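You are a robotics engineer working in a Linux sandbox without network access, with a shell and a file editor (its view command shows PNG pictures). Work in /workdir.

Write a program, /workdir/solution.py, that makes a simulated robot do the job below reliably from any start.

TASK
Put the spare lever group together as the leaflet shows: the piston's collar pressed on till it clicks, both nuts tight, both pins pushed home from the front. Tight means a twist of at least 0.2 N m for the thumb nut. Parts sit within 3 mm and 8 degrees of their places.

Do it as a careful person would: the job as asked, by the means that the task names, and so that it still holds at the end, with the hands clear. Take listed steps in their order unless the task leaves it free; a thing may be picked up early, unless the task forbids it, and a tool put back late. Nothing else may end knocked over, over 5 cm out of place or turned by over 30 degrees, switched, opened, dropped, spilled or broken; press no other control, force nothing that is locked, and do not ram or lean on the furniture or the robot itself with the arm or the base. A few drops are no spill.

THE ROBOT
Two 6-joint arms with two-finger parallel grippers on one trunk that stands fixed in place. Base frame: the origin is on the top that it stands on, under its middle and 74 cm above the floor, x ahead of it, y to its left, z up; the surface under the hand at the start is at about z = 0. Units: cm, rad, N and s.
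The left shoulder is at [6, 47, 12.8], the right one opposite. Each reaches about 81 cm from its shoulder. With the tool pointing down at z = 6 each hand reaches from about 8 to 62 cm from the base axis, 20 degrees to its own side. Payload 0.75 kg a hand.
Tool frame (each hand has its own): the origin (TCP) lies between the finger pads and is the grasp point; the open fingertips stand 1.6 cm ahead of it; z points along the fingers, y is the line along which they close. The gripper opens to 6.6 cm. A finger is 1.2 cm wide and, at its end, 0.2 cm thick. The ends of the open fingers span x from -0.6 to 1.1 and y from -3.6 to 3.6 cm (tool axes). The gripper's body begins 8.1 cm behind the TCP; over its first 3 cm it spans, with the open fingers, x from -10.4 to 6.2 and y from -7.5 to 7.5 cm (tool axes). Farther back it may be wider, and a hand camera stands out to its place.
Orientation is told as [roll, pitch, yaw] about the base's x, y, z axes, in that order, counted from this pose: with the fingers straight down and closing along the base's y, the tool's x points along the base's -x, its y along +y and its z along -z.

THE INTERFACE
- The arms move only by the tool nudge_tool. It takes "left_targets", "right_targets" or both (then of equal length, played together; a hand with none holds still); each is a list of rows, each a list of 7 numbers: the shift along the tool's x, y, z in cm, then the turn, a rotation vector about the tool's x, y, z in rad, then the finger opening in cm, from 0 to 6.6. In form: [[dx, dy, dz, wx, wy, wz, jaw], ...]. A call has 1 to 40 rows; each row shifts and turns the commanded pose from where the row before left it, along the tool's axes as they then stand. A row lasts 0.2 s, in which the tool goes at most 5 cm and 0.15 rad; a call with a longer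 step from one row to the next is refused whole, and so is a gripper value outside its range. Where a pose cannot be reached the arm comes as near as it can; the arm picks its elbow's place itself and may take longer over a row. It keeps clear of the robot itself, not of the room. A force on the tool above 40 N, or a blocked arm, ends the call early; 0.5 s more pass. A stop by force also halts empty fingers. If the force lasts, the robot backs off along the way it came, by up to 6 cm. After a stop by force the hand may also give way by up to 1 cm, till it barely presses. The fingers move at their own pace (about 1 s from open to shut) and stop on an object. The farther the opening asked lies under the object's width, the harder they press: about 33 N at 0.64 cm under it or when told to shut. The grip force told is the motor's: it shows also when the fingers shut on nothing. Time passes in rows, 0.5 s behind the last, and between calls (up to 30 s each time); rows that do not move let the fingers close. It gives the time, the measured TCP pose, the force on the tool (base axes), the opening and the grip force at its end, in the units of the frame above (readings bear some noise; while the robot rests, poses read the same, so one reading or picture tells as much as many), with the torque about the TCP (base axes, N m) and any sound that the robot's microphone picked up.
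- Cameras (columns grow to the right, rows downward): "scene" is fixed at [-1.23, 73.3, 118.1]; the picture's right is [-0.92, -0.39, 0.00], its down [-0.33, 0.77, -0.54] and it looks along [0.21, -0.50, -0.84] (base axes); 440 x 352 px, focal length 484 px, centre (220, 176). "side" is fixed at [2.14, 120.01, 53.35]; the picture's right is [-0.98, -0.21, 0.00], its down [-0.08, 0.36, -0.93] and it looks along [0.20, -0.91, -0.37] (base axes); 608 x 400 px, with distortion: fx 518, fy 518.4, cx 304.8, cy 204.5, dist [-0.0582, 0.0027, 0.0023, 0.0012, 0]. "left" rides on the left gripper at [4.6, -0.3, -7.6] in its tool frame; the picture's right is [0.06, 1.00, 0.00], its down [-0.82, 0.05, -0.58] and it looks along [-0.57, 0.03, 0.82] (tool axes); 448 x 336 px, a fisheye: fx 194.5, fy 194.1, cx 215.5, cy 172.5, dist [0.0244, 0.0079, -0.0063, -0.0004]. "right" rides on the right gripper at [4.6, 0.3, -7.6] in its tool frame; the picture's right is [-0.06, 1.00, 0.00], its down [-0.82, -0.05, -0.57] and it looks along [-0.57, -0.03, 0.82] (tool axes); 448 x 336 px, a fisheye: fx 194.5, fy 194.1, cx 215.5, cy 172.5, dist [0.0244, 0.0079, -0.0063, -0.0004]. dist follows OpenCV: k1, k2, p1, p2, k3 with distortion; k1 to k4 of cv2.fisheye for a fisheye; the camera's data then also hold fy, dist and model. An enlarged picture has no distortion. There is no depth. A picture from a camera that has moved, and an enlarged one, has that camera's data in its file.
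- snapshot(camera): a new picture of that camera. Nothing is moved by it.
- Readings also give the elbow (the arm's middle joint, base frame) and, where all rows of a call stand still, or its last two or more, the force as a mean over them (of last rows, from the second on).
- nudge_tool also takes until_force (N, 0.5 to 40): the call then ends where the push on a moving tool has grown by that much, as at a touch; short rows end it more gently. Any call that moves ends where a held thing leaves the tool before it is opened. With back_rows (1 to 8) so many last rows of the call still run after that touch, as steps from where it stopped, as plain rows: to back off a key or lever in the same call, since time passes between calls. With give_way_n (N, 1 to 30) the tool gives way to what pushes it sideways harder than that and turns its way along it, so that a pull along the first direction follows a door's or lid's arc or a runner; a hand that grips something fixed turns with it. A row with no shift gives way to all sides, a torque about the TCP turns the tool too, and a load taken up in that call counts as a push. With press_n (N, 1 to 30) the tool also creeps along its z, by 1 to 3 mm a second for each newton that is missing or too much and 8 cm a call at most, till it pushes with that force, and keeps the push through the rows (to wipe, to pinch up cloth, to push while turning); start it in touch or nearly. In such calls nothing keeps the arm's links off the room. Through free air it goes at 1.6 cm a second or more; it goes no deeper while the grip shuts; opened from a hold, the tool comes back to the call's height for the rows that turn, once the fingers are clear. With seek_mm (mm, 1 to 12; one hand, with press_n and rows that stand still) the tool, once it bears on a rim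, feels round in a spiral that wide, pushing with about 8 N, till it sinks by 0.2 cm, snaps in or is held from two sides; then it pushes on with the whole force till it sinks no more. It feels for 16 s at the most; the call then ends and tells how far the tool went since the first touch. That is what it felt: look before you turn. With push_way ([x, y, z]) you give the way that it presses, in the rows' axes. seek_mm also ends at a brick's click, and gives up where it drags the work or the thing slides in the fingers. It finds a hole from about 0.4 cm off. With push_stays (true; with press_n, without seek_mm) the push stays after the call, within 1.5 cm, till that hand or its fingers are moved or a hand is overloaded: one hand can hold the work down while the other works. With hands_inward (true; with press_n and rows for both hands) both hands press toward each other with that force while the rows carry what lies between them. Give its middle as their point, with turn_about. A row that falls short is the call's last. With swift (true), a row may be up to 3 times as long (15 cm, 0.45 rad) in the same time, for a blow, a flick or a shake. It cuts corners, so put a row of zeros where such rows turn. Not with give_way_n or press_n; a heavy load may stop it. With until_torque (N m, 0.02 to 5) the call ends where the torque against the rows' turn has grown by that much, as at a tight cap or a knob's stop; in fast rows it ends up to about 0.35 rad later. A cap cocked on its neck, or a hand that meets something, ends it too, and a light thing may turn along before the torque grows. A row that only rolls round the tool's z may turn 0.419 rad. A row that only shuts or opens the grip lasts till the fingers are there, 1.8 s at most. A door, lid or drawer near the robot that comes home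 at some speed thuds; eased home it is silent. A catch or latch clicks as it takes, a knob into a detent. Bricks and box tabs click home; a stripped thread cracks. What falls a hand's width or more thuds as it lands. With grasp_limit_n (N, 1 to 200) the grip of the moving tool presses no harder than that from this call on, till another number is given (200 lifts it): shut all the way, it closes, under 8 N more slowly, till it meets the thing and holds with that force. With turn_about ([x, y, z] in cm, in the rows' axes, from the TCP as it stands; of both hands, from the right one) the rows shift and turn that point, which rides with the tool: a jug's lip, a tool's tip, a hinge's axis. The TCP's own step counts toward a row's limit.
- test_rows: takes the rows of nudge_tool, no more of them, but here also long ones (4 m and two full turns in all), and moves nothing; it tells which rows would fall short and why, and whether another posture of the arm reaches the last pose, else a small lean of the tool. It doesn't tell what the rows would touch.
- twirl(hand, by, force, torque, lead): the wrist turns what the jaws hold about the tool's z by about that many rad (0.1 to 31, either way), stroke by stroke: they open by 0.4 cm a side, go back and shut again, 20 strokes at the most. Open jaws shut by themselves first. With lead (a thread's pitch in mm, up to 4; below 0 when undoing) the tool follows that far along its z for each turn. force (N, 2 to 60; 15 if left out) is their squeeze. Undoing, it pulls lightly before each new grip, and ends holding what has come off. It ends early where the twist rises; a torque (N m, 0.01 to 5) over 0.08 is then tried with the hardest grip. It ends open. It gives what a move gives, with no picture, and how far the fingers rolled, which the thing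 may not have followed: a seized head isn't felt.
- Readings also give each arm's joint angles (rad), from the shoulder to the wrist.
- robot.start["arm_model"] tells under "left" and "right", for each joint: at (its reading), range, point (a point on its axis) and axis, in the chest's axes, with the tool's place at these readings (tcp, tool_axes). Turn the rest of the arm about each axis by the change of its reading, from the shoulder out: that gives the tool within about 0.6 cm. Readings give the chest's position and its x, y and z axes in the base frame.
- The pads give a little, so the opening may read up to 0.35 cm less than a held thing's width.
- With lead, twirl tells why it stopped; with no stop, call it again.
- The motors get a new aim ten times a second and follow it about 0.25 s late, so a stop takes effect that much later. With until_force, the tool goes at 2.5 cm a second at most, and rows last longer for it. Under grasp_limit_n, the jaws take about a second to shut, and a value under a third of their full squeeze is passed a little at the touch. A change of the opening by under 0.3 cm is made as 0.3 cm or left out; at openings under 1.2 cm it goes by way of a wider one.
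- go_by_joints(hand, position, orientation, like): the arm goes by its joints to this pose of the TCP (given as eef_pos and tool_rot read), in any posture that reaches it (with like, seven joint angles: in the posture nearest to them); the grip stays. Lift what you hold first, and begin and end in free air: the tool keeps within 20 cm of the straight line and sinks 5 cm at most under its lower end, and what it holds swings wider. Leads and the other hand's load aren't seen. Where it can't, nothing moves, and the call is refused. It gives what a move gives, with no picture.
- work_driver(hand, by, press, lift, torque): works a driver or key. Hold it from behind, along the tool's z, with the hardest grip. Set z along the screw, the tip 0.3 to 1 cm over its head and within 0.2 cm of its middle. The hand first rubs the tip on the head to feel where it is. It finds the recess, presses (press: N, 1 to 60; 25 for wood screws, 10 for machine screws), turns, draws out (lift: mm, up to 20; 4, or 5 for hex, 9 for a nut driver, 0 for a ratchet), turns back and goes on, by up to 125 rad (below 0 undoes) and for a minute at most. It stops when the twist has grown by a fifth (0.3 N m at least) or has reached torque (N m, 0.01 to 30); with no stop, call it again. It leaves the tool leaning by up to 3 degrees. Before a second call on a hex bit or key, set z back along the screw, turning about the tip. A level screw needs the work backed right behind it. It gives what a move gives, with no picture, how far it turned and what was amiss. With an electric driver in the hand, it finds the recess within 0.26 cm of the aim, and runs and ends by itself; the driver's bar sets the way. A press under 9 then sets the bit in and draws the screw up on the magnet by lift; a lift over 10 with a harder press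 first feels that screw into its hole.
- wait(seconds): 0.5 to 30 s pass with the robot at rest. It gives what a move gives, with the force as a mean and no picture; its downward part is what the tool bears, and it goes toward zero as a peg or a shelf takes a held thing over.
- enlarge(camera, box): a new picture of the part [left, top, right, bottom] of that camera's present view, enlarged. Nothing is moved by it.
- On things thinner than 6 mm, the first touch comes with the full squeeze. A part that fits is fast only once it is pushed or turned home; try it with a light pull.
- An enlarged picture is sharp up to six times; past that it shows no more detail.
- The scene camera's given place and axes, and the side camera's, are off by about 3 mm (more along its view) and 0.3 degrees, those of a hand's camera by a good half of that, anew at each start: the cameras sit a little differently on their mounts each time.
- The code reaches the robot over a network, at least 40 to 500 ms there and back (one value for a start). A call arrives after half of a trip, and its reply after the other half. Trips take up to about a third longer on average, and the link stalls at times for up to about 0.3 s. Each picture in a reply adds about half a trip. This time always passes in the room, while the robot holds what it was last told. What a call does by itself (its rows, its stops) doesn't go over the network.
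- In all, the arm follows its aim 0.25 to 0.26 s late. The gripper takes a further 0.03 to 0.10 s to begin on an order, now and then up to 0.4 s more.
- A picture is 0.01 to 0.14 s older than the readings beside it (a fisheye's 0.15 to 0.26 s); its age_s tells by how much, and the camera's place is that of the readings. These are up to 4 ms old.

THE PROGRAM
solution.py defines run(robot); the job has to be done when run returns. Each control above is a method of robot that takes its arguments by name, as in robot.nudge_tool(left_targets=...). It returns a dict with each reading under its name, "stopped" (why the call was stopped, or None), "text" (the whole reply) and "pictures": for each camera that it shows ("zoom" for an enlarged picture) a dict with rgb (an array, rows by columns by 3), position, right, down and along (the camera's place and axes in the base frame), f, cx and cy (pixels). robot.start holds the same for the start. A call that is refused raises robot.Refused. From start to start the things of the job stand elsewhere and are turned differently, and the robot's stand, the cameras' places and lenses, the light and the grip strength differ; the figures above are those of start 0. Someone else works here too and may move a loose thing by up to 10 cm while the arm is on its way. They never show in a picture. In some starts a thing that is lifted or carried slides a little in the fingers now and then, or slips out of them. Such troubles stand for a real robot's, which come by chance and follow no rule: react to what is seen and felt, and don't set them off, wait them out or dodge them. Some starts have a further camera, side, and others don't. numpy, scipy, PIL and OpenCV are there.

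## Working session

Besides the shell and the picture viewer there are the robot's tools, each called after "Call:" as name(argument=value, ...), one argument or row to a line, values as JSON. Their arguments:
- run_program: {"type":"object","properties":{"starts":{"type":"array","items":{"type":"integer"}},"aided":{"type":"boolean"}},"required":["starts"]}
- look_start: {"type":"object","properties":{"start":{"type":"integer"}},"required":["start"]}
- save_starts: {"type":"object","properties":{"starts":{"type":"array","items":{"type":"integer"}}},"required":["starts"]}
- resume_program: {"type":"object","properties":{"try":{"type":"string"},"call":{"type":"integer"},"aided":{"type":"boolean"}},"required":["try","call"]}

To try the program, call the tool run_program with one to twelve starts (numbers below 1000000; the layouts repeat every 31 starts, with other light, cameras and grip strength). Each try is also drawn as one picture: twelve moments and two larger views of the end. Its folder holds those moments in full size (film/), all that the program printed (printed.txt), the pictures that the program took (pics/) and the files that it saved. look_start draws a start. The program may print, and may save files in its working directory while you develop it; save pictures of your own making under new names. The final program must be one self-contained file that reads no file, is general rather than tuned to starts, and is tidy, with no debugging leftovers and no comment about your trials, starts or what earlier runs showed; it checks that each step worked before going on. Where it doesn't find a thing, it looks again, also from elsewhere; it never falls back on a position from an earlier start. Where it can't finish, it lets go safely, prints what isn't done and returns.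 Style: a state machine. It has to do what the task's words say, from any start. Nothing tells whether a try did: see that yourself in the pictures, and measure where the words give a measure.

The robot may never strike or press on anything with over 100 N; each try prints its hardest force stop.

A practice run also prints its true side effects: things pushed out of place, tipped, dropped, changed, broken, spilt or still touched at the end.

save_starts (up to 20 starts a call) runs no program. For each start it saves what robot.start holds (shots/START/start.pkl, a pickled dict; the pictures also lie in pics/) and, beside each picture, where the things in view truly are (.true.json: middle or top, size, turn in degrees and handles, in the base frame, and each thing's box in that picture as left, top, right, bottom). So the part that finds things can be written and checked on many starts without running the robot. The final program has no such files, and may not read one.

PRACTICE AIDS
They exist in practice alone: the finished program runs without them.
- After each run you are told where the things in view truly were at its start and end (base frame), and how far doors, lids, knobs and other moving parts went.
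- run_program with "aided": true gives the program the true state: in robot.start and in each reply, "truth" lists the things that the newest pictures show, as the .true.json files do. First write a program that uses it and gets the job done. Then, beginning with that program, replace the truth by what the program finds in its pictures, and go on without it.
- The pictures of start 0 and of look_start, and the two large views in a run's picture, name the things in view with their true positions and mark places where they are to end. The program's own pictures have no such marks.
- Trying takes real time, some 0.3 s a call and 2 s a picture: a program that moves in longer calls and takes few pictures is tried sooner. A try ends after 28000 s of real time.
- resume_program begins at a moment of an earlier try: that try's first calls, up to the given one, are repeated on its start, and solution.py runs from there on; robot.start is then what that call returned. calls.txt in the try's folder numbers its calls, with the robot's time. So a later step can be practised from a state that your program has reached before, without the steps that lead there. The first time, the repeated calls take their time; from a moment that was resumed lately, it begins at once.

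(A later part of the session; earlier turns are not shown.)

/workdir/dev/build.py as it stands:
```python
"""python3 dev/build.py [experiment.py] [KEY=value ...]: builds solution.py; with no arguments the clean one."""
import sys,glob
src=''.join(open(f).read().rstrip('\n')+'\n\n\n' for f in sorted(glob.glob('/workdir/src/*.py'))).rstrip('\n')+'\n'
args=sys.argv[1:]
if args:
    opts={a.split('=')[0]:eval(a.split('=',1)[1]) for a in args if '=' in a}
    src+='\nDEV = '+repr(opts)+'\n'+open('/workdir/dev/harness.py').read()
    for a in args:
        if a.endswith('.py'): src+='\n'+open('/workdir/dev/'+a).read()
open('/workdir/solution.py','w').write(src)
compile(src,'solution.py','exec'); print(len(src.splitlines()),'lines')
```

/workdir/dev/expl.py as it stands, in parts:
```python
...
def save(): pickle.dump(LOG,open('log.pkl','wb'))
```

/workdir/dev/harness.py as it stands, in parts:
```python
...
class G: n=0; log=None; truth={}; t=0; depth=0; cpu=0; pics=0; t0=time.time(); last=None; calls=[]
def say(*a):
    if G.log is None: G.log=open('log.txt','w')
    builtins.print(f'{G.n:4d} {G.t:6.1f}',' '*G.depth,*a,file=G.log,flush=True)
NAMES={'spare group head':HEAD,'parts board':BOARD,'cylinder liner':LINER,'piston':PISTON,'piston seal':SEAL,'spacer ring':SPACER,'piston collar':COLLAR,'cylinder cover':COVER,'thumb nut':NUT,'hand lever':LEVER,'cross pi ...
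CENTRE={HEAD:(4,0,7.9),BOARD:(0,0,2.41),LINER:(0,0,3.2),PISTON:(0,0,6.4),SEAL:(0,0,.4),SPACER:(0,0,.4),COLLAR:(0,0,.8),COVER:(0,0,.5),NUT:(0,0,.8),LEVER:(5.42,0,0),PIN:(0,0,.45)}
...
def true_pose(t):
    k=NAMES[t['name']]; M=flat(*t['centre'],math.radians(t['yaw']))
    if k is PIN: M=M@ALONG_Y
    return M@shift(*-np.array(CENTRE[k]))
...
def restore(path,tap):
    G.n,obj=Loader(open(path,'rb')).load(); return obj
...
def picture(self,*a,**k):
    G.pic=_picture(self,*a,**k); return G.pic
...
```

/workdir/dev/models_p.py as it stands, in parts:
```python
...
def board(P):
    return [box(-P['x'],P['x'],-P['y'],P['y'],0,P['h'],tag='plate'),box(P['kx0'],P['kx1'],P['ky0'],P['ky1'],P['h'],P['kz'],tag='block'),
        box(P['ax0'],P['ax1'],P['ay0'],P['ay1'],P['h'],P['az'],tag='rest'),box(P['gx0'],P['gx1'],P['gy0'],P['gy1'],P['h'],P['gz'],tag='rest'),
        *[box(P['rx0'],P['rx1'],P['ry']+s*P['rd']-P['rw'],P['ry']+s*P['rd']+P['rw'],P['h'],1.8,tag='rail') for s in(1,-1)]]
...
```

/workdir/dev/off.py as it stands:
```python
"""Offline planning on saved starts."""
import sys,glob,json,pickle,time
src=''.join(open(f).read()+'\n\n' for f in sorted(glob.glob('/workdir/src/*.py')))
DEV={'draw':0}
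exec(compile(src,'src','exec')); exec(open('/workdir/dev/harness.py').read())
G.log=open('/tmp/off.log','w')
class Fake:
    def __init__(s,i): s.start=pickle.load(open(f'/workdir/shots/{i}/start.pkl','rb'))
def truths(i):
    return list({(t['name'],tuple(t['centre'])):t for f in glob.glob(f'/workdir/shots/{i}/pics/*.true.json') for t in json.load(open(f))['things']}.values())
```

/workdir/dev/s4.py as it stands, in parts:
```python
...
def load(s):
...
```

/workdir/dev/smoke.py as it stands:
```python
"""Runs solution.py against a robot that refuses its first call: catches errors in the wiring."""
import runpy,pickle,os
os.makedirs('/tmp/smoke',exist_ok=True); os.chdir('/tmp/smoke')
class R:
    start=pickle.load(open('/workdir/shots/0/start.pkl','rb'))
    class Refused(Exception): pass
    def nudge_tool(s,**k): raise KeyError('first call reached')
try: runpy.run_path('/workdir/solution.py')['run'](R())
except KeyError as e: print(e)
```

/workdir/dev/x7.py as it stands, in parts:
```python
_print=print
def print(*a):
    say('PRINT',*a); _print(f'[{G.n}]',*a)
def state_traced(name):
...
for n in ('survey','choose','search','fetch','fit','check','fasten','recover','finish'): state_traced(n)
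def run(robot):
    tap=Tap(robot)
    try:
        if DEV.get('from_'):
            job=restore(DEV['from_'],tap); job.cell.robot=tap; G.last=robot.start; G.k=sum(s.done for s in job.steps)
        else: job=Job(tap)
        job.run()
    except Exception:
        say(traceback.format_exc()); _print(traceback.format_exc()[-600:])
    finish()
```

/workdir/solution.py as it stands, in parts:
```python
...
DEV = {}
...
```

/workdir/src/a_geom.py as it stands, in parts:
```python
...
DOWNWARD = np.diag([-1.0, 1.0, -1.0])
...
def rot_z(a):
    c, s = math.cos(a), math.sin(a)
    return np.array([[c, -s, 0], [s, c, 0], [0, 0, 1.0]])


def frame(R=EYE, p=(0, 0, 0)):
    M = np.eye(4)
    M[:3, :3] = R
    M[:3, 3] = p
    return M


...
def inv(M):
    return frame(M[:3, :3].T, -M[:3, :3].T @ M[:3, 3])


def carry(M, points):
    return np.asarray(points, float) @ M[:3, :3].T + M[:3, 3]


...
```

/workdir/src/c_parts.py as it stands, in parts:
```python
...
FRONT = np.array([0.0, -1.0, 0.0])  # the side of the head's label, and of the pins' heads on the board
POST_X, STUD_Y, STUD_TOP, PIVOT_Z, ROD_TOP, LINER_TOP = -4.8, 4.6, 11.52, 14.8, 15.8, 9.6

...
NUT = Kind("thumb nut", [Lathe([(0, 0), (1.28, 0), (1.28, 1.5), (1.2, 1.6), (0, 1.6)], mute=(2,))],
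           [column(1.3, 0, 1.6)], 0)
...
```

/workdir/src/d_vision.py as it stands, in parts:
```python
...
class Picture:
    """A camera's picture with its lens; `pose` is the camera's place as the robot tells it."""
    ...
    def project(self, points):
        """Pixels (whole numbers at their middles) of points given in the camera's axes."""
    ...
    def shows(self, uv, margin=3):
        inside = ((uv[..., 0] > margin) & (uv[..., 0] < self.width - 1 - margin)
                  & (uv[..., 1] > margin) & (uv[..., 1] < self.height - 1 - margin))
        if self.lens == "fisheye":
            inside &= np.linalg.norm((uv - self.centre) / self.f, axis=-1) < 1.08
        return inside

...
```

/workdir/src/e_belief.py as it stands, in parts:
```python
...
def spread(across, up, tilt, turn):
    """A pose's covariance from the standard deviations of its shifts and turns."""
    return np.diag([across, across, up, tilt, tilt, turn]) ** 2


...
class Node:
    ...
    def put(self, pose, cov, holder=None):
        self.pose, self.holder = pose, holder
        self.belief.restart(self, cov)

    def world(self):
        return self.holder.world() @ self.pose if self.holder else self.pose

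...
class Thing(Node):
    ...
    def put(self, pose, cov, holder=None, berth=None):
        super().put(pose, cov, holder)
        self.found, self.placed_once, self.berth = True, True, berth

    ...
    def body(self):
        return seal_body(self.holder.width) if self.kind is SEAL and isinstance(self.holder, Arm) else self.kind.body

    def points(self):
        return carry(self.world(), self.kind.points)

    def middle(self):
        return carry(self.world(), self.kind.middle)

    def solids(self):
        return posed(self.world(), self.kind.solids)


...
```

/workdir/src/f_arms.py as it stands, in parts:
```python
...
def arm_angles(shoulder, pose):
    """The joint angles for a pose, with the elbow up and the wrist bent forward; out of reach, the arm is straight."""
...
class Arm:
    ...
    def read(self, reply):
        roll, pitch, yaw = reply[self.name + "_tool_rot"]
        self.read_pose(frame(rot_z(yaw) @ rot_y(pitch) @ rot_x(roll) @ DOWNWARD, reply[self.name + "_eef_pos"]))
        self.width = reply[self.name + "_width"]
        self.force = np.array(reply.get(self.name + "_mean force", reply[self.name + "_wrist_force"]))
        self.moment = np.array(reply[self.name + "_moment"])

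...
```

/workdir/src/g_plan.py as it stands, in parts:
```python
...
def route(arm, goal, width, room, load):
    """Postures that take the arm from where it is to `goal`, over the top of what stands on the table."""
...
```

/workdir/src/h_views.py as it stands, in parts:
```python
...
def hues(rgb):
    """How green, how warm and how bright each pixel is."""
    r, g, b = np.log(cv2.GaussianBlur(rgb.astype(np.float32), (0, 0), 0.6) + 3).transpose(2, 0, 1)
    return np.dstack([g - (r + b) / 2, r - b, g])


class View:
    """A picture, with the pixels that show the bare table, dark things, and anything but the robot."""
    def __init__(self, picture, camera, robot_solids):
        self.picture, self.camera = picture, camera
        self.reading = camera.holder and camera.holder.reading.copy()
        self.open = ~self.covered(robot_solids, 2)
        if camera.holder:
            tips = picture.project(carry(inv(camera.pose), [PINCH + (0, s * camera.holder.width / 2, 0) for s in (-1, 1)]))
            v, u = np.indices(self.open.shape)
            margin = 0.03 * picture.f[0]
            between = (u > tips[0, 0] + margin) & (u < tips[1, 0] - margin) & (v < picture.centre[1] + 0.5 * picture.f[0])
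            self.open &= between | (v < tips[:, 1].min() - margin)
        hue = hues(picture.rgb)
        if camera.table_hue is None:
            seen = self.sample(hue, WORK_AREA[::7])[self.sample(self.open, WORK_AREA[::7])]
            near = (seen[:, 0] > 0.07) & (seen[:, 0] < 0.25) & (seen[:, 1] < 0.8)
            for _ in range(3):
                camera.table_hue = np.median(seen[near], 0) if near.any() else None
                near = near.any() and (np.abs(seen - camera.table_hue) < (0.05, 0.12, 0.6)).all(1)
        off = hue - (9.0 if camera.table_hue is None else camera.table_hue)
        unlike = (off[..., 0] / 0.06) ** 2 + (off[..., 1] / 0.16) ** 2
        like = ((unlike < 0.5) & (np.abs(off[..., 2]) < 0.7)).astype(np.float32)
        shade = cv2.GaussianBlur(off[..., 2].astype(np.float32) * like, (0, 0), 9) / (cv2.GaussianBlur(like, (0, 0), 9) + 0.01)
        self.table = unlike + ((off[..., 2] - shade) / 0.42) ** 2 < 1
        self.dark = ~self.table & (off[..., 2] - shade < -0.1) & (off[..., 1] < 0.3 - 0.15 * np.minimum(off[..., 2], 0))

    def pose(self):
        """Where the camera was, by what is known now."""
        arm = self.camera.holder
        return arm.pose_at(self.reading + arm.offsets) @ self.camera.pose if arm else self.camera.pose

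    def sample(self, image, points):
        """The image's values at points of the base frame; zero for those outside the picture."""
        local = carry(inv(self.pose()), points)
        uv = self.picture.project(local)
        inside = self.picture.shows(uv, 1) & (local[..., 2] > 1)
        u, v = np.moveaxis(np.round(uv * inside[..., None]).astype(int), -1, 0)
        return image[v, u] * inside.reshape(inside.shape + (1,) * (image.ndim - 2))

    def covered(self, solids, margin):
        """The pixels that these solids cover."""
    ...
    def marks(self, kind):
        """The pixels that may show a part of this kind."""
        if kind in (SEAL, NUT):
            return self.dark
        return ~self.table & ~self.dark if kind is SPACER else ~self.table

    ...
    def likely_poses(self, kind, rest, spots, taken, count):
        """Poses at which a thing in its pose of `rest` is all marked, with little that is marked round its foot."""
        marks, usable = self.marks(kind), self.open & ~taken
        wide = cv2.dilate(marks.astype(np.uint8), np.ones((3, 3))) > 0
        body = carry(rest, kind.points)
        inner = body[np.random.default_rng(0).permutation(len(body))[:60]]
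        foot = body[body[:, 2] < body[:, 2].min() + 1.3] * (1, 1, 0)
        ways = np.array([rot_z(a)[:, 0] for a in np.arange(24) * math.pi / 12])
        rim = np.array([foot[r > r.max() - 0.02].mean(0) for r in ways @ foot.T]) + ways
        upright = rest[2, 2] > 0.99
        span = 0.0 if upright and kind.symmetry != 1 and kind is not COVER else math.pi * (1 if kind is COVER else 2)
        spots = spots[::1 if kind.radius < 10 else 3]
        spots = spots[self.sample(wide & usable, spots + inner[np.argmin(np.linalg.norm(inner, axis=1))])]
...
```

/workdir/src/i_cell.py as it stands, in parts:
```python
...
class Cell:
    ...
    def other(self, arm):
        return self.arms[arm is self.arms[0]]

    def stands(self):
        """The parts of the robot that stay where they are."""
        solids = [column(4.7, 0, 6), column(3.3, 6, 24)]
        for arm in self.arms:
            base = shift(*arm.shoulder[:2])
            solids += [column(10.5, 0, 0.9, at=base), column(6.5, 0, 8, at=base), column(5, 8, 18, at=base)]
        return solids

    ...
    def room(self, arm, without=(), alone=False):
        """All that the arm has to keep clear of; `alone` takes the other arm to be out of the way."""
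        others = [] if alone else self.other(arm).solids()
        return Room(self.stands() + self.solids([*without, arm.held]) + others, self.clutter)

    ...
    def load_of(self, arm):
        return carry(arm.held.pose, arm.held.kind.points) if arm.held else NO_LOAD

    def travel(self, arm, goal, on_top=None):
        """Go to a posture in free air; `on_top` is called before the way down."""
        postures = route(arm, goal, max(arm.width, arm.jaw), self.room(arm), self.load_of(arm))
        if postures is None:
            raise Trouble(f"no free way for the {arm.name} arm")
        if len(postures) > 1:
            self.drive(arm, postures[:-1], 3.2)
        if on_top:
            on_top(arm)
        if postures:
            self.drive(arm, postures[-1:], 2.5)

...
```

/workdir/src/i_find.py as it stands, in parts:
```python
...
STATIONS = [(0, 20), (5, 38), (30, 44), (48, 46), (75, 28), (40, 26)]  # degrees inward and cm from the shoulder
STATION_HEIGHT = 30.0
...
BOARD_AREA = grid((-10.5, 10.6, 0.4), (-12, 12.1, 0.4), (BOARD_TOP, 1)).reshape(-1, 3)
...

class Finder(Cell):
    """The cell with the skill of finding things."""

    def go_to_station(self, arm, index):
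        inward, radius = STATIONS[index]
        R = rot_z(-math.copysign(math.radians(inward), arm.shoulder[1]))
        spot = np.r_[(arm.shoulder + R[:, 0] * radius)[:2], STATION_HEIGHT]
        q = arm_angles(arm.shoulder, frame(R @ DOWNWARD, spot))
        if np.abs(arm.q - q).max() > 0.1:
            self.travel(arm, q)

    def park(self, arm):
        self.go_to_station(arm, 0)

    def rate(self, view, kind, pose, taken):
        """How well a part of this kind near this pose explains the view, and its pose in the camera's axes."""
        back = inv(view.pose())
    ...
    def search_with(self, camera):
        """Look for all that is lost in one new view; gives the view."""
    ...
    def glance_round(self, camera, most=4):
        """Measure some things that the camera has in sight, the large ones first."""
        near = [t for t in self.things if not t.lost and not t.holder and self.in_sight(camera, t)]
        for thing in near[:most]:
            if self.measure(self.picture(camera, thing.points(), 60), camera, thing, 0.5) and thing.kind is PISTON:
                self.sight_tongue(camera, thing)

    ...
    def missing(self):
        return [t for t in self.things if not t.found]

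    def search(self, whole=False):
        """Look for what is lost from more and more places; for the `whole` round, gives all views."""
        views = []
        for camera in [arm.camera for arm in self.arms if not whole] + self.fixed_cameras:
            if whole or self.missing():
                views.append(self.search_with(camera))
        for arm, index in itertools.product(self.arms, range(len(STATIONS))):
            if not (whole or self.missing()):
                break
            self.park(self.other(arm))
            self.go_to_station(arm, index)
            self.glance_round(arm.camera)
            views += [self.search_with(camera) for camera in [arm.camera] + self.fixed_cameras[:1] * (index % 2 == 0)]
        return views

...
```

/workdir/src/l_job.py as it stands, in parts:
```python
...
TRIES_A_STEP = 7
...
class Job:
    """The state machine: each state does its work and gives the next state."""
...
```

```bash
cd /workdir; ls runs/042_start0/pics | head -50 | tr '\n' ' '; echo; grep -v ' \. nudge' runs/042_start0/log.txt | grep -i 'rate.*nut\|see thumb' | cut -c1-150 | head; grep -n 'station\|Trouble\|STATE' runs/042_start12/log.txt | cut -c1-120 | sed -n 1,60p | tail -34
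```

```text
000_left.json 000_left.png 000_right.json 000_right.png 000_scene.json 000_scene.png 000_side.json 000_side.png 004_zoom.json 004_zoom.png 006_zoom.json 006_zoom.png 009_zoom.json 009_zoom.png 013_zoom.json 013_zoom.png 015_zoom.json 015_zoom.png 017_zoom.json 017_zoom.png 018_scene.json 018_scene.png 019_zoom.json 019_zoom.png 020_zoom.json 020_zoom.png 021_zoom.json 021_zoom.png 022_zoom.json 022_zoom.png 023_zoom.json 023_zoom.png 025_zoom.json 025_zoom.png 026_zoom.json 026_zoom.png 027_side.json 027_side.png 028_zoom.json 028_zoom.png 029_zoom.json 029_zoom.png 030_zoom.json 030_zoom.png 031_zoom.json 031_zoom.png 032_zoom.json 032_zoom.png 033_zoom.json 033_zoom.png 
391:  93   78.7   go_to_station(right,5)
408:  98   83.1  STATE search | put the liner in | real 81 cpu 18
459: 108   83.1    go_to_station(right,0)
462: 109   90.1   go_to_station(left,0)
487: 114   90.1    go_to_station(right,0)
488: 114   90.1   go_to_station(left,1)
493:  File "solution.py", line 1652, in go_to_station
500:    raise Trouble(f"no free way for the {arm.name} arm")
501:<run_path>.Trouble: no free way for the left arm
503: 114   90.1  PRINT Trouble while trying to put the liner in: no free way for the left arm
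504: 114   90.1  STATE recover | put the liner in | real 91 cpu 19
509: 114   90.1  STATE search | put the liner in | real 91 cpu 19
556: 122   90.1    go_to_station(right,0)
557: 122   90.1   go_to_station(left,0)
582: 127   90.1    go_to_station(right,0)
583: 127   90.1   go_to_station(left,1)
588:  File "solution.py", line 1652, in go_to_station
595:    raise Trouble(f"no free way for the {arm.name} arm")
596:<run_path>.Trouble: no free way for the left arm
598: 127   90.1  PRINT Trouble while trying to put the liner in: no free way for the left arm
599: 127   90.1  STATE recover | put the liner in | real 97 cpu 21
604: 127   90.1  STATE search | put the liner in | real 97 cpu 21
651: 135   90.1    go_to_station(right,0)
652: 135   90.1   go_to_station(left,0)
677: 140   90.1    go_to_station(right,0)
678: 140   90.1   go_to_station(left,1)
683:  File "solution.py", line 1652, in go_to_station
690:    raise Trouble(f"no free way for the {arm.name} arm")
691:<run_path>.Trouble: no free way for the left arm
693: 140   90.1  PRINT Trouble while trying to put the liner in: no free way for the left arm
694: 140   90.1  STATE recover | put the liner in | real 104 cpu 22
699: 140   90.1  STATE search | put the liner in | real 104 cpu 22
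746: 148   90.1    go_to_station(right,0)
747: 148   90.1   go_to_station(left,0)
```

```bash
cd /workdir; cat dev/s7.py; cat > dev/s8.py <<'E'
exec(open('/workdir/dev/off.py').read())
ims=[]
for d in sys.argv[1:]:
    cell,views=restore(f'/workdir/runs/{d}/ck_s.pkl',None); board=cell.things[1]
    for t in cell.things: t.berth=None; t.placed_once=True
    for v in [views[0]]+views[-7:-2:2]:
        cam=v.camera; hue=hues(v.picture.rgb); off=hue-cam.table_hue
        unlike = (off[..., 0] / 0.06) ** 2 + (off[..., 1] / 0.16) ** 2
        like = ((unlike < 0.5) & (np.abs(off[..., 2]) < 0.7)).astype(np.float32)
        shade = cv2.GaussianBlur(off[..., 2].astype(np.float32) * like, (0, 0), 9) / (cv2.GaussianBlur(like, (0, 0), 9) + 0.01)
        dark = ~v.table & (off[..., 2] - shade < -0.1) & (off[..., 1] < 0.3 - 0.15 * np.minimum(off[..., 2], 0))
        uv=v.picture.project(carry(inv(v.pose()),board.middle())).astype(int)
        if not v.picture.shows(uv,5): continue
        im=v.picture.rgb.copy(); m=im.copy(); m[dark]=(255,0,255)
        c=lambda a: cv2.resize(cv2.getRectSubPix(a,(130,130),tuple(map(float,uv))),(260,260),interpolation=cv2.INTER_CUBIC)
        ims.append(np.vstack([c(im),c(m)]))
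ims=ims[:12]; ims+= [ims[0]*0]*(-len(ims)%6)
Image.fromarray(np.vstack([np.hstack(ims[i:i+6]) for i in range(0,len(ims),6)])).save('/tmp/m.png')
E
python3 dev/s8.py 040_start12 040_start26 040_start4 040_start17
```

```text
exec(open('/workdir/dev/off.py').read())
for d in sys.argv[1:]:
    cell,views=restore(f'/workdir/runs/{d}/ck_s.pkl',None); T=[t for t in truths(int(d.split('start')[1])%31) if t['name']=='thumb nut']
    board=cell.things[1]
    for v in views:
        if v.camera.name=='left': continue
        h=hues(v.picture.rgb)-v.camera.table_hue
        P=np.array([t['centre'] for t in T])+(0,0,.8); W=carry(board.world(),BOARD_AREA)
        if v.sample(v.open,P).all() and np.random.rand()<.5: print(d,v.camera.name,*v.sample(h,P),'wood',*np.percentile(v.sample(h,W)[v.sample(v.open,W)],(15,50),axis=0))
```

View /tmp/m.png

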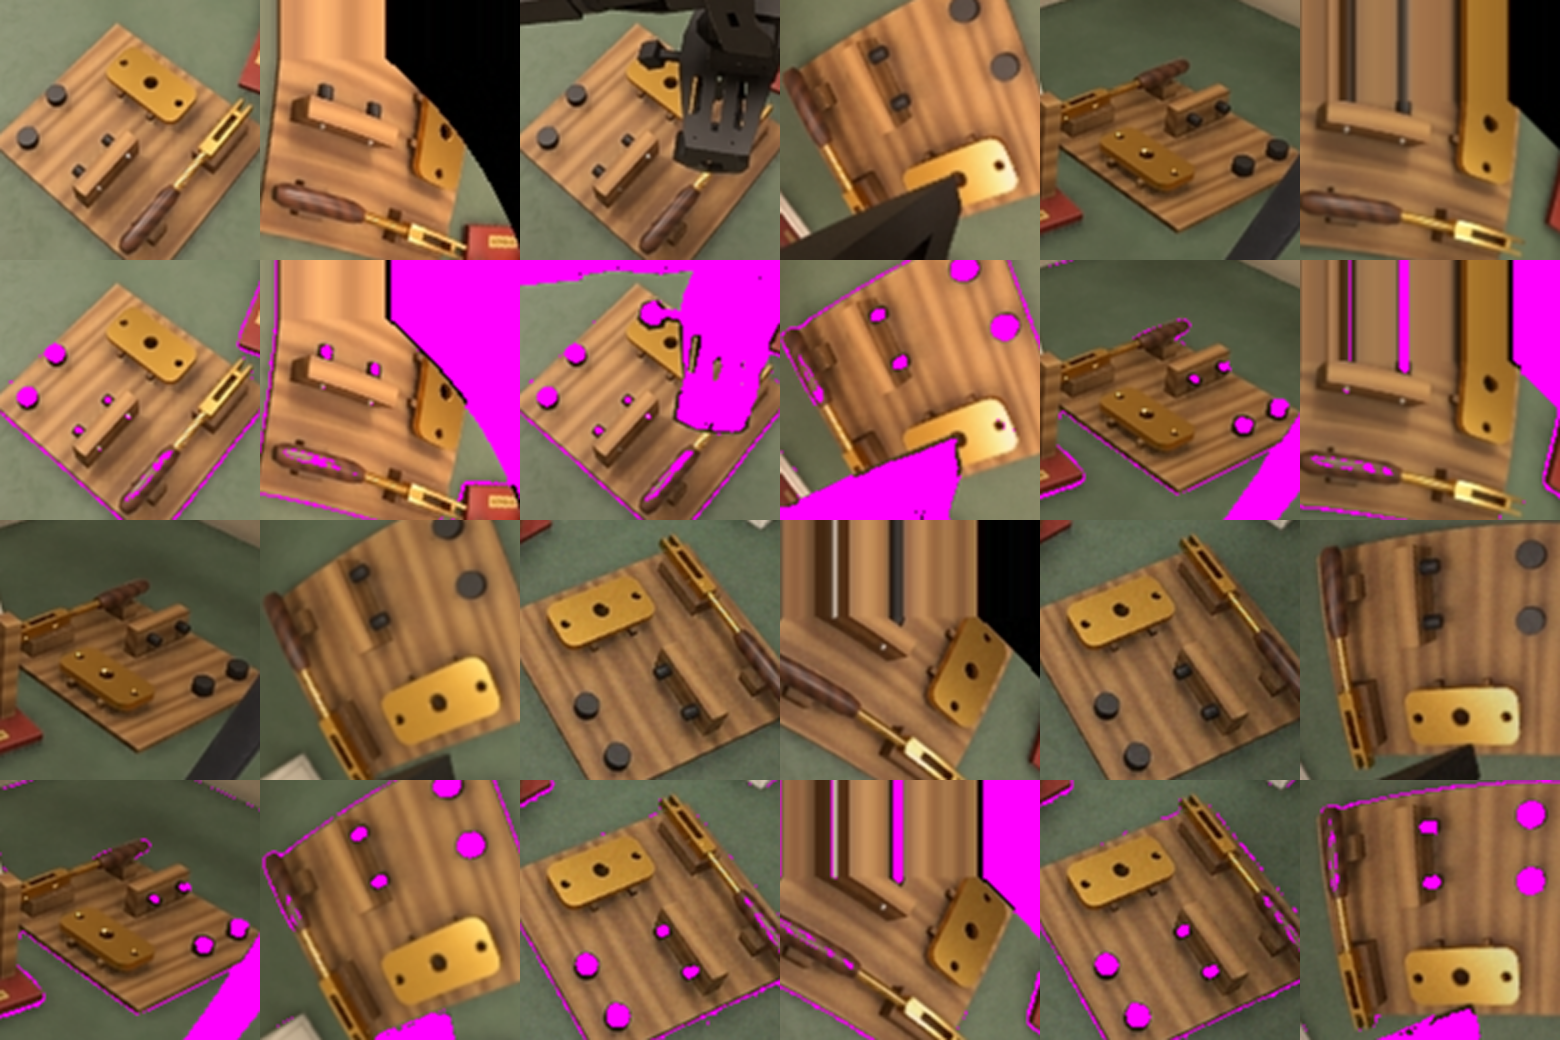

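```bash
cd /workdir; cat >> dev/off.py <<'E'
def load_pic(path):
    d=json.load(open(path+'.json')); d['rgb']=np.array(Image.open(path+'.png').convert('RGB')); return d
E
cat > dev/s9.py <<'E'
exec(open('/workdir/dev/off.py').read())
job=Job(Fake(0)); cell=job.cell; cam=cell.fixed_cameras[0]; T=truths(0)
for a in cell.arms: a.reading=arm_angles(a.shoulder,frame(DOWNWARD,(26,a.shoulder[1],30)))
board=cell.things[1]; board.put(true_pose([t for t in T if t['name']=='parts board'][0]),spread(.1,.1,.01,.01))
v0=View(Picture(load_pic('runs/042_start0/pics/018_scene')),cam,cell.stands())
for n in ('023','025','026'):
    d=load_pic(f'runs/042_start0/pics/{n}_zoom'); v=View(Picture(d),cam,cell.stands()); print(n,v.picture.f,v.open.mean(),v.dark.mean())
    taken=v.covered(cell.solids([board]),0)
    print(v.likely_poses(NUT,np.eye(4),carry(board.world(),BOARD_AREA),taken,5))
m=v.picture.rgb.copy(); m[v.dark]=(255,0,255); m[taken]//=2
Image.fromarray(np.hstack([v.picture.rgb,m])).save('/tmp/m.png')
E
python3 dev/s9.py
```

```text
023 [2836.9 2836.9] 1.0 0.012403150826446281
[]
025 [2065.7 2065.7] 1.0 0.019395661157024794
[]
026 [2065.7 2065.7] 1.0 0.01949896694214876
[]
```

View /tmp/m.png

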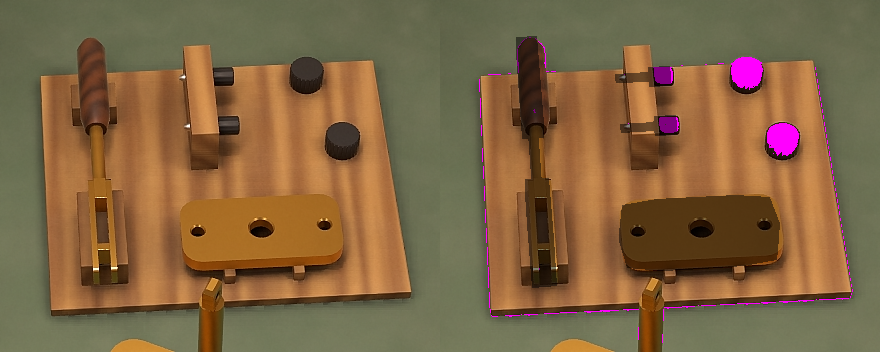

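```bash
cd /workdir; cat >> dev/s9.py <<'E'
h=hues(v.picture.rgb)-cam.table_hue
for u,w in ((306,70),(306,85),(306,89),(342,152),(342,156),(338,158),(215,140),(260,265),(100,315),(92,80),(100,110),(225,135)): print(u,w,v.picture.rgb[w,u],h[w,u])
print(cam.table_hue)
E
python3 dev/s9.py | tail -13
```

```text
306 70 [61 51 44] [-0.16  0.06 -0.6 ]
306 85 [38 27 20] [-0.18  0.35 -1.2 ]
306 89 [34 22 13] [-0.13  0.57 -1.37]
342 152 [36 24 16] [-0.15  0.46 -1.28]
342 156 [33 22 13] [-0.12  0.56 -1.39]
338 158 [31 16  5] [-0.09  1.14 -1.71]
215 140 [119  71  34] [-0.05  0.94 -0.3 ]
260 265 [141  71   9] [ 0.39  2.15 -0.29]
100 315 [94 96 74] [-0.02 -0.   -0.02]
92 80 [119  65  40] [-0.21  0.81 -0.39]
100 110 [104  62  43] [-0.22  0.6  -0.42]
225 135 [86 61 42] [-0.13  0.5  -0.53]
[0.15 0.24 4.6 ]
```

```bash
cd /workdir; python3 - <<'E'
p='src/h_views.py'; s=open(p).read()
s=s.replace("""        self.table = unlike + ((off[..., 2] - shade) / 0.42) ** 2 < 1
        self.dark = ~self.table & (off[..., 2] - shade < -0.1) & (off[..., 1] < 0.3 - 0.15 * np.minimum(off[..., 2], 0))
""","""        lighter = off[..., 2] - shade
        self.table = unlike + (lighter / 0.42) ** 2 < 1
        self.dark = ~self.table & (lighter < -0.1) & (off[..., 1] < 0.3 + 0.3 * lighter ** 2)
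""")
open(p,'w').write(s)
p='src/i_find.py'; s=open(p).read()
s=s.replace('''    def go_to_station(self, arm, index):
        inward, radius = STATIONS[index]
        R = rot_z(-math.copysign(math.radians(inward), arm.shoulder[1]))
        spot = np.r_[(arm.shoulder + R[:, 0] * radius)[:2], STATION_HEIGHT]
        q = arm_angles(arm.shoulder, frame(R @ DOWNWARD, spot))
        if np.abs(arm.q - q).max() > 0.1:
            self.travel(arm, q)

    def park(self, arm):
        self.go_to_station(arm, 0)
''','''    def park(self, arm):
        q = station(arm, *STATIONS[0])
        if np.abs(arm.q - q).max() > 0.1:
            self.travel(arm, q)
''')
s=s.replace('''class Finder(Cell):''','''def station(arm, inward, radius):
    """A posture for looking down on the table."""
    R = rot_z(-math.copysign(math.radians(inward), arm.shoulder[1]))
    return arm_angles(arm.shoulder, frame(R @ DOWNWARD, np.r_[(arm.shoulder + R[:, 0] * radius)[:2], STATION_HEIGHT]))


class Finder(Cell):''')
s=s.replace('''        for arm, index in itertools.product(self.arms, range(len(STATIONS))):
            if not (whole or self.missing()):
                break
            self.park(self.other(arm))
            self.go_to_station(arm, index)
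            self.glance_round(arm.camera)
            views += [self.search_with(camera) for camera in [arm.camera] + self.fixed_cameras[:1] * (index % 2 == 0)]
''','''        for arm, (index, where) in itertools.product(self.arms, enumerate(STATIONS)):
            if not (whole or self.missing()):
                break
            self.park(self.other(arm))
            if self.route(arm, station(arm, *where)) is not None:
                self.travel(arm, station(arm, *where))
                self.glance_round(arm.camera)
                views += [self.search_with(camera) for camera in [arm.camera] + self.fixed_cameras[:1] * (index % 2 == 0)]
''')
open(p,'w').write(s)
p='src/i_cell.py'; s=open(p).read()
s=s.replace('''    def travel(self, arm, goal, on_top=None):
        """Go to a posture in free air; `on_top` is called before the way down."""
        postures = route(arm, goal, max(arm.width, arm.jaw), self.room(arm), self.load_of(arm))
''','''    def route(self, arm, goal):
        return route(arm, goal, max(arm.width, arm.jaw), self.room(arm), self.load_of(arm))

    def travel(self, arm, goal, on_top=None):
        """Go to a posture in free air; `on_top` is called before the way down."""
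        postures = self.route(arm, goal)
''')
open(p,'w').write(s)
p='src/c_parts.py'; s=open(p).read()
s=s.replace("POST_X, STUD_Y, STUD_TOP, PIVOT_Z, ROD_TOP, LINER_TOP = -4.8, 4.6, 11.52, 14.8, 15.8, 9.6","POST_X, STUD_Y, STUD_TOP, PIVOT_Z, ROD_TOP = -4.8, 4.6, 11.52, 14.8, 15.8")
open(p,'w').write(s)
p='dev/x7.py'; s=open(p).read()
s=s.replace("def run(robot):","TRIES_A_STEP=DEV.get('tries',TRIES_A_STEP)\ndef run(robot):")
s=s.replace("    say('PRINT',*a); _print(f'[{G.n}]',*a)","    say('PRINT',*a); _print(f'[{G.n}]',' '.join(map(str,a)).replace('Trouble while trying to','T:')[:130])")
open(p,'w').write(s)
E
python3 dev/s9.py | head -30 | grep -c array; python3 dev/build.py x7.py tries=3; python3 dev/smoke.py | tail -3
```

```text
0
2570 lines
KeyError: 'first call reached'

calls 0 t 0 real 0 cpu 1
```

```bash
cd /workdir; cat >> dev/s9.py <<'E'
spots=carry(board.world(),BOARD_AREA); kind=NUT; body=kind.points
print(len(body), body[:,2].min(), body[:,2].max(), np.hypot(body[:,0],body[:,1]).max())
for t in T:
    if t['name']=='thumb nut':
        P=body+t['centre']-(0,0,.8); print(v.sample(v.dark,P).mean())
        for p in v.picture.project(carry(inv(v.pose()),P)).astype(int): m[p[1],p[0]]=(0,255,0)
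Image.fromarray(cv2.resize(m[30:190,240:420],None,fx=4,fy=4,interpolation=cv2.INTER_NEAREST)).save('/tmp/m.png')
E
python3 dev/s9.py | sed -n '1,6p;20,30p'
```

```text
023 [2836.9 2836.9] 1.0 0.012332128099173554
[]
025 [2065.7 2065.7] 1.0 0.02299845041322314
[]
026 [2065.7 2065.7] 1.0 0.023056559917355373
[]
44 0.0 1.6 1.2999999992928932
0.6136363636363636
0.6590909090909091
```

View /tmp/m.png

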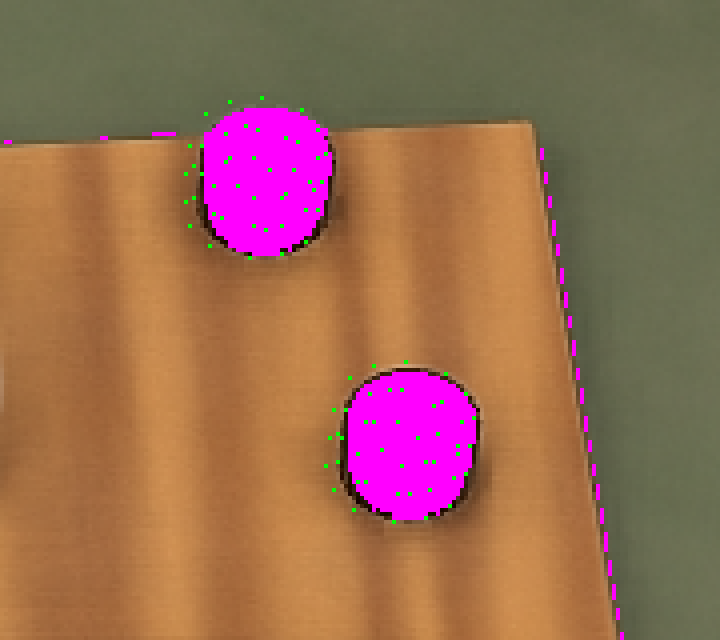

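```bash
cd /workdir; python3 - <<'E'
p='src/h_views.py'; s=open(p).read()
s=s.replace("""        wide = cv2.dilate(marks.astype(np.uint8), np.ones((3, 3))) > 0
""","""        play = max(1, round(0.3 * self.picture.f[0] / max(self.pose()[2, 3], 40.0)))
        wide = cv2.dilate(marks.astype(np.uint8), np.ones((2 * play + 1,) * 2)) > 0
""")
open(p,'w').write(s)
E
python3 dev/s9.py | head -30 | grep -A3 array | tail -8; cat dev/s4.py
```

```text
--
[array([[  1.  ,   0.  ,   0.  ,  26.79],
       [  0.  ,   1.  ,   0.  , -29.81],
       [  0.  ,   0.  ,   1.  ,   0.79],
       [  0.  ,   0.  ,   0.  ,   1.  ]]), array([[  1.  ,   0.  ,   0.  ,  31.48],
       [  0.  ,   1.  ,   0.  , -35.5 ],
       [  0.  ,   0.  ,   1.  ,   0.79],
       [  0.  ,   0.  ,   0.  ,   1.  ]])]
exec(open('/workdir/dev/off.py').read())
def load(s):
    out,cams,cov=pickle.load(open(f'/workdir/runs/039_start{s}/views.pkl','rb')); c=Fitter(Fake(s))
    for a,p in zip(c.arms,cams): a.camera.pose=p
    c.belief.cov=cov
    C={a.name:a.camera for a in c.arms}|{k.name:k for k in c.fixed_cameras}
    def view(k):
        n,d,rs=out[k]
        for a,r in zip(c.arms,rs): a.reading=r.copy()
        cam=C[n]; pic=Picture(d)
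        return View(pic,cam,c.stands()+[x for a in c.arms if a is not cam.holder for x in a.solids()])
    return c,view,len(out)
if __name__=='__main__':
  for s in map(int,sys.argv[1:]):
    c,view,n=load(s); T=[t for t in truths(s) if t['name'] in NAMES]
    for k in (0,3,9):
        v=view(k); cam=v.camera; none=np.zeros_like(v.open)
        for kind in (HEAD,BOARD,LINER,PISTON,SEAL,SPACER,COLLAR):
            t0=time.time(); L=v.likely_poses(kind,np.eye(4),WORK_AREA,none); line=f'{s} {cam.name:5s} {kind.name[:7]:7s} {time.time()-t0:.1f}s'
            for sc,pose in L:
                th=Thing(c.belief,kind,pose,spread(.6,.03,.003,.05 if kind.symmetry==1 else 1. if kind.symmetry else .001))
                e=c.belief.expect(cam,th,kind.radius); f=locate(v.picture,kind.body,*e[:2])
                t=min(T,key=lambda t:norm(carry(pose,CENTRE[kind])-t['centre'])); d=norm(carry(pose,CENTRE[kind])-t['centre'])
                ok=NAMES[t['name']] is kind and d<4 and (kind.symmetry!=1 or abs(wrap(yaw_of(pose)-math.radians(t['yaw'])))<.3)
                line+=f" |{'*' if ok else ' '}{sc:.2f} e{f.score if f else 0:.2f} o{v.overlap(kind,v.pose()@f.pose,none) if f else 0:.2f}"
            print(line)
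```

```bash
cd /workdir; python3 dev/build.py x7.py tries=3; python3 dev/smoke.py | tail -3
```

```text
2571 lines
KeyError: 'first call reached'

calls 0 t 0 real 0 cpu 0
```

Call:
run_program(
  starts=[0,4,12,26],
  aided=true,
)

```text
start 0: the program ran to its end; ended at 304 s after 238 calls; force stops 0; side effects: none; picture: runs/043_start0/film.png
truly, at the start (base frame, cm): spare group head middle [27.0, 6.0, 7.9], turned 89.0 degrees; cylinder liner middle [47.2, 15.1, 3.2], turned 58.0 degrees; piston middle [42.8, 34.7, 6.4], turned -104.0 degrees; piston seal middle [23.0, 31.2, 0.4], turned -112.0 degrees; piston seal middle [28.5, 39.6, 0.4], turned -136.0 degrees; spacer ring middle [39.2, 6.1, 0.4], turned 13.0 degrees; cylinder cover middle [29.2, -18.7, 2.3], turned -63.0 degrees; hand lever middle [42.4, -19.5, 3.9], turned -63.0 degrees; cross pin middle [36.0, -26.0, 3.4], turned -63.0 degrees; cross pin middle [38.2, -30.4, 3.4], turned -63.0 degrees; piston collar middle [34.5, 25.3, 0.8], turned -52.0 degrees; thumb nut middle [26.9, -29.9, 1.6], turned -63.0 degrees; thumb nut middle [31.8, -35.2, 1.6], turned 98.0 degrees; parts board middle [34.3, -23.4, 2.4], turned -63.0 degrees; lever group leaflet middle [64.3, 2.2, 13.3], turned -91.0 degrees; mill crank middle [41.6, 49.2, 16.3], turned -90.0 degrees
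truly, at the end (base frame, cm): spare group head middle [27.0, 6.0, 7.9], turned 89.0 degrees; cylinder liner middle [27.0, 2.0, 6.4], turned -112.0 degrees; piston middle [27.1, 2.0, 9.4], turned -91.0 degrees; piston seal middle [27.0, 2.0, 4.2], turned -156.0 degrees; piston seal middle [28.5, 39.6, 0.4], turned -136.0 degrees; spacer ring middle [27.0, 2.1, 5.0], turned 31.0 degrees; cylinder cover middle [29.2, -18.7, 2.3], turned -63.0 degrees; hand lever middle [42.4, -19.5, 3.9], turned -63.0 degrees; cross pin middle [36.0, -26.0, 3.4], turned -63.0 degrees; piston collar middle [34.5, 25.3, 0.8], turned -52.0 degrees; thumb nut middle [26.9, -29.9, 1.6], turned -63.0 degrees; thumb nut middle [31.8, -35.2, 1.6], turned 98.0 degrees; mill crank middle [41.6, 49.2, 16.3], turned -90.0 degrees; crank nut middle [41.6, 53.4, 16.3], turned -90.0 degrees; mill hopper middle [41.6, 53.4, 11.5], turned -90.0 degrees; ring burr middle [41.6, 53.4, 8.0], turned -90.0 degrees
[193] T: put the spacer ring on: the spacer ring is not where it was
[232] T: put the second seal on: no free way for the left arm
[234] T: put the second seal on: no free way for the left arm
[236] T: put the second seal on: no free way for the left arm
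[238] Not done: put the second seal on; put the collar on; press the collar till it clicks; put the cover on; start a thumb nut; run a t
calls 238 t 304.4 real 212 cpu 33

start 4: the program ran to its end; ended at 158 s after 131 calls; force stops 0; side effects: lg piston is still touched; picture: runs/043_start4/film.png
truly, at the start (base frame, cm): spare group head middle [30.5, 7.2, 7.9], turned -99.0 degrees; cylinder liner middle [44.3, 16.4, 3.2], turned -71.0 degrees; piston middle [49.2, 34.8, 6.4], turned -64.0 degrees; piston seal middle [23.7, 31.1, 0.4], turned 146.0 degrees; piston seal middle [17.0, 0.6, 0.4], turned -157.0 degrees; spacer ring middle [45.0, 5.6, 0.4], turned 44.0 degrees; cylinder cover middle [27.8, -16.8, 2.3], turned -109.0 degrees; hand lever middle [36.5, -26.8, 3.9], turned -109.0 degrees; cross pin middle [27.4, -26.8, 3.4], turned -109.0 degrees; cross pin middle [25.8, -31.5, 3.4], turned -109.0 degrees; piston collar middle [32.0, 26.3, 0.8], turned 108.0 degrees; thumb nut middle [18.2, -23.1, 1.6], turned -109.0 degrees; thumb nut middle [16.3, -28.8, 1.6], turned -109.0 degrees; parts board middle [28.0, -23.8, 2.4], turned -109.0 degrees; lever group leaflet middle [62.7, -1.2, 13.3], turned -91.0 degrees; mill crank middle [41.6, 49.2, 16.3], turned -90.0 degrees
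truly, at the end (base frame, cm): spare group head middle [30.5, 7.2, 7.9], turned -99.0 degrees; cylinder liner middle [31.1, 11.2, 6.4], turned 10.0 degrees; piston middle [49.0, 35.1, 11.1], turned -64.0 degrees; piston seal middle [23.7, 31.1, 0.4], turned 146.0 degrees; piston seal middle [17.0, 0.6, 0.4], turned -157.0 degrees; spacer ring middle [45.0, 5.6, 0.4], turned 44.0 degrees; cylinder cover middle [27.8, -16.8, 2.3], turned -109.0 degrees; hand lever middle [36.5, -26.8, 3.9], turned -109.0 degrees; cross pin middle [27.4, -26.8, 3.4], turned -109.0 degrees; cross pin middle [25.8, -31.5, 3.4], turned -109.0 degrees; piston collar middle [32.0, 26.3, 0.8], turned 108.0 degrees; thumb nut middle [18.2, -23.1, 1.6], turned -109.0 degrees; thumb nut middle [16.3, -28.8, 1.6], turned -109.0 degrees; mill crank middle [41.6, 49.2, 16.3], turned -90.0 degrees; crank nut middle [41.6, 53.4, 16.3], turned -90.0 degrees; mill hopper middle [41.6, 53.4, 11.5], turned -90.0 degrees
[128] T: put the piston in: no free way for the left arm
[129] T: put the piston in: no free way for the left arm
[130] T: put the piston in: no free way for the left arm
[131] T: put the piston in: no free way for the left arm
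[131] Not done: put the piston in; put the first seal on; put the spacer ring on; put the second seal on; put the collar on; press the c
calls 131 t 158.4 real 117 cpu 24

start 12: the program ran to its end; ended at 305 s after 261 calls; force stops 0; side effects: none; picture: runs/043_start12/film.png
truly, at the start (base frame, cm): spare group head middle [39.3, 6.4, 7.9], turned -74.0 degrees; cylinder liner middle [29.6, 23.5, 3.2], turned 173.0 degrees; piston middle [46.1, 31.8, 6.4], turned -139.0 degrees; piston seal middle [29.0, 37.8, 0.4], turned 118.0 degrees; piston seal middle [9.7, 15.1, 0.4], turned 73.0 degrees; spacer ring middle [24.2, 12.1, 0.4], turned -131.0 degrees; cylinder cover middle [28.6, -12.9, 2.3], turned -91.0 degrees; hand lever middle [40.0, -19.7, 3.9], turned -91.0 degrees; cross pin middle [31.4, -22.5, 3.4], turned -91.0 degrees; cross pin middle [31.3, -27.5, 3.4], turned -91.0 degrees; piston collar middle [40.7, 24.3, 0.8], turned -97.0 degrees; thumb nut middle [20.0, -21.4, 1.6], turned 146.0 degrees; thumb nut middle [21.4, -27.8, 1.6], turned -91.0 degrees; parts board middle [31.0, -19.5, 2.4], turned -91.0 degrees; mill crank middle [41.6, 49.2, 16.3], turned -90.0 degrees; lever group leaflet middle [62.0, 0.5, 13.3], turned -85.0 degrees
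truly, at the end (base frame, cm): spare group head middle [39.3, 6.4, 7.9], turned -74.0 degrees; cylinder liner middle [38.2, 10.2, 6.4], turned 145.0 degrees; piston middle [38.3, 10.1, 9.4], turned -74.0 degrees; piston seal middle [29.0, 37.8, 0.4], turned 118.0 degrees; piston seal middle [38.2, 10.2, 5.9], turned 124.0 degrees; spacer ring middle [38.2, 10.3, 6.7], turned -24.0 degrees; cylinder cover middle [28.6, -12.9, 2.3], turned -91.0 degrees; hand lever middle [40.0, -19.7, 3.9], turned -91.0 degrees; cross pin middle [31.4, -22.5, 3.4], turned -91.0 degrees; cross pin middle [31.3, -27.5, 3.4], turned -91.0 degrees; piston collar middle [40.7, 24.3, 0.8], turned -97.0 degrees; thumb nut middle [20.0, -21.4, 1.6], turned 146.0 degrees; thumb nut middle [21.4, -27.8, 1.6], turned -91.0 degrees; mill crank middle [41.6, 49.2, 16.3], turned -90.0 degrees; crank nut middle [41.6, 53.4, 16.3], turned -90.0 degrees; mill hopper middle [41.6, 53.4, 11.5], turned -90.0 degrees
[214] T: put the spacer ring on: the left arm stopped in row 7 (left hand): the held thing left the tool; the commanded pose is now the 
[255] T: put the second seal on: no free way for the left arm
[257] T: put the second seal on: no free way for the left arm
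[259] T: put the second seal on: no free way for the left arm
[261] Not done: put the second seal on; put the collar on; press the collar till it clicks; put the cover on; start a thumb nut; run a t
calls 261 t 305.0 real 206 cpu 28

start 26: the program ran to its end; ended at 688 s after 461 calls; force stops 2, the hardest at 40 N; side effects: lg cover is still touched; picture: runs/043_start26/film.png
truly, at the start (base frame, cm): spare group head middle [30.5, 3.4, 7.9], turned -97.0 degrees; cylinder liner middle [40.3, 21.3, 3.2], turned -108.0 degrees; piston middle [43.4, 34.2, 6.4], turned 19.0 degrees; piston seal middle [14.7, 12.0, 0.4], turned 95.0 degrees; piston seal middle [13.2, 26.6, 0.4], turned -2.0 degrees; spacer ring middle [26.4, 35.5, 0.4], turned -110.0 degrees; cylinder cover middle [27.0, -18.6, 2.3], turned -90.0 degrees; hand lever middle [38.5, -25.2, 3.9], turned -90.0 degrees; cross pin middle [29.9, -28.1, 3.4], turned -90.0 degrees; cross pin middle [29.9, -33.1, 3.4], turned -90.0 degrees; piston collar middle [24.8, 23.4, 0.8], turned -59.0 degrees; thumb nut middle [20.0, -27.6, 1.6], turned -90.0 degrees; thumb nut middle [20.0, -33.6, 1.6], turned -90.0 degrees; parts board middle [29.5, -25.1, 2.4], turned -90.0 degrees; lever group leaflet middle [56.8, 1.5, 13.3], turned -89.0 degrees
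truly, at the end (base frame, cm): spare group head middle [30.5, 3.4, 7.9], turned -97.0 degrees; cylinder liner middle [31.0, 7.3, 6.4], turned 20.0 degrees; piston middle [31.1, 7.2, 9.4], turned 84.0 degrees; piston seal middle [31.1, 7.3, 5.8], turned 111.0 degrees; piston seal middle [31.0, 7.3, 4.2], turned 15.0 degrees; spacer ring middle [31.1, 7.3, 5.0], turned -143.0 degrees; cylinder cover middle [10.2, 16.7, 17.5], turned 48.0 degrees; hand lever middle [38.5, -25.2, 3.9], turned -90.0 degrees; cross pin middle [29.9, -28.1, 3.4], turned -90.0 degrees; cross pin middle [29.9, -33.1, 3.4], turned -90.0 degrees; piston collar middle [31.1, 7.2, 7.1], turned -78.0 degrees; thumb nut middle [20.0, -27.6, 1.6], turned -90.0 degrees; thumb nut middle [20.0, -33.6, 1.6], turned -90.0 degrees; mill crank middle [36.6, 49.2, 16.3], turned -90.0 degrees; crank nut middle [36.6, 53.4, 16.3], turned -90.0 degrees; mill hopper middle [36.6, 53.4, 11.5], turned -90.0 degrees
[185] T: put the piston in: no free way for the left arm
[186] T: put the piston in: no free way for the left arm
[287] T: put the spacer ring on: no free way for the left arm
[445] T: put the cover on: the right arm stopped in row 2 (right hand): the force on the tool passed its limit at 40 N (the readings are
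[449] T: put the cover on: the cover cannot be brought to its place in this grip
[454] T: put the cover on: the right arm stopped in row 18 (right hand): the arm was blocked; the commanded pose is now the measured one
[460] T: put the cover on: row 1 steps farther than a row can; nothing moved
[460] Not done: put the cover on; start a thumb nut; run a thumb nut down; start a thumb nut; run a thumb nut down; tighten a thumb nut;
calls 460 t 680.7 real 462 cpu 54
```

```bash
cd /workdir; cat > dev/cl.py <<'E'
exec(open('/workdir/dev/off.py').read())
def clutter_image(cell):
    cl=cell.clutter
    h=(cl.solid*(np.arange(cl.solid.shape[2])+1)).max(2); low=np.where(cl.solid.any(2),cl.solid.argmax(2),0)
    im=cv2.applyColorMap((h*8.5).astype(np.uint8),cv2.COLORMAP_JET); im[h==0]=255; im[(low>2)&(np.indices(h.shape).sum(0)%2==0)]=0
    im=cv2.resize(im,None,fx=5,fy=5,interpolation=cv2.INTER_NEAREST)
    for t in cell.things:
        if t.found:
            for p in (t.points()[::3,:2]-cl.LOW[:2]+.5)*5: cv2.circle(im,(int(p[1]),int(p[0])),1,(90,90,90),-1)
    return im[::-1,::-1]
if __name__=='__main__':
    ims=[clutter_image(restore(f'/workdir/runs/{d}/ck_00.pkl',None).cell) for d in sys.argv[1:]]; ims+=[ims[0]*0]*(len(ims)%2)
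    cv2.imwrite('/tmp/m.png',np.vstack([np.hstack(ims[i:i+2]) for i in range(0,len(ims),2)]))
E
python3 dev/cl.py 043_start0 043_start4 043_start12 043_start26; grep -v ' \. nudge' runs/043_start0/log.txt | grep -A25 'STATE fetch | put the second' | head -32 | cut -c1-160
```

```text
 231  286.5  STATE fetch | put the second seal on | real 204 cpu 30
 231  286.5  take(seal,_)
 232  287.7   approach(left,_)
 232  287.7    park(right)
 232  287.7    travel(left,_,_)
 232  287.7    File "solution.py", line 2455, in g
    try: r=f(self,*a,**k)
           ~^^^^^^^^^^^^^
  File "solution.py", line 1830, in approach
    self.travel(arm, goal, self.check_table)
    ~~~~~~~~~~~^^^^^^^^^^^^^^^^^^^^^^^^^^^^^
  File "solution.py", line 2455, in g
    try: r=f(self,*a,**k)
           ~^^^^^^^^^^^^^
  File "solution.py", line 1518, in travel
    raise Trouble(f"no free way for the {arm.name} arm")
<run_path>.Trouble: no free way for the left arm

 232  287.7  PRINT Trouble while trying to put the second seal on: no free way for the left arm
 232  287.7  STATE recover | put the second seal on | real 205 cpu 31
 232  287.7  check_load(left)
 232  287.7  retreat(left)
 233  289.7  check_load(right)
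 233  289.7  retreat(right)
 233  289.7  STATE fetch | put the second seal on | real 206 cpu 31
 233  289.7  take(seal,_)
 234  291.2   approach(left,_)
 234  291.2    park(right)
 234  291.2    travel(left,_,_)
 234  291.2    File "solution.py", line 2455, in g
    try: r=f(self,*a,**k)
           ~^^^^^^^^^^^^^
```

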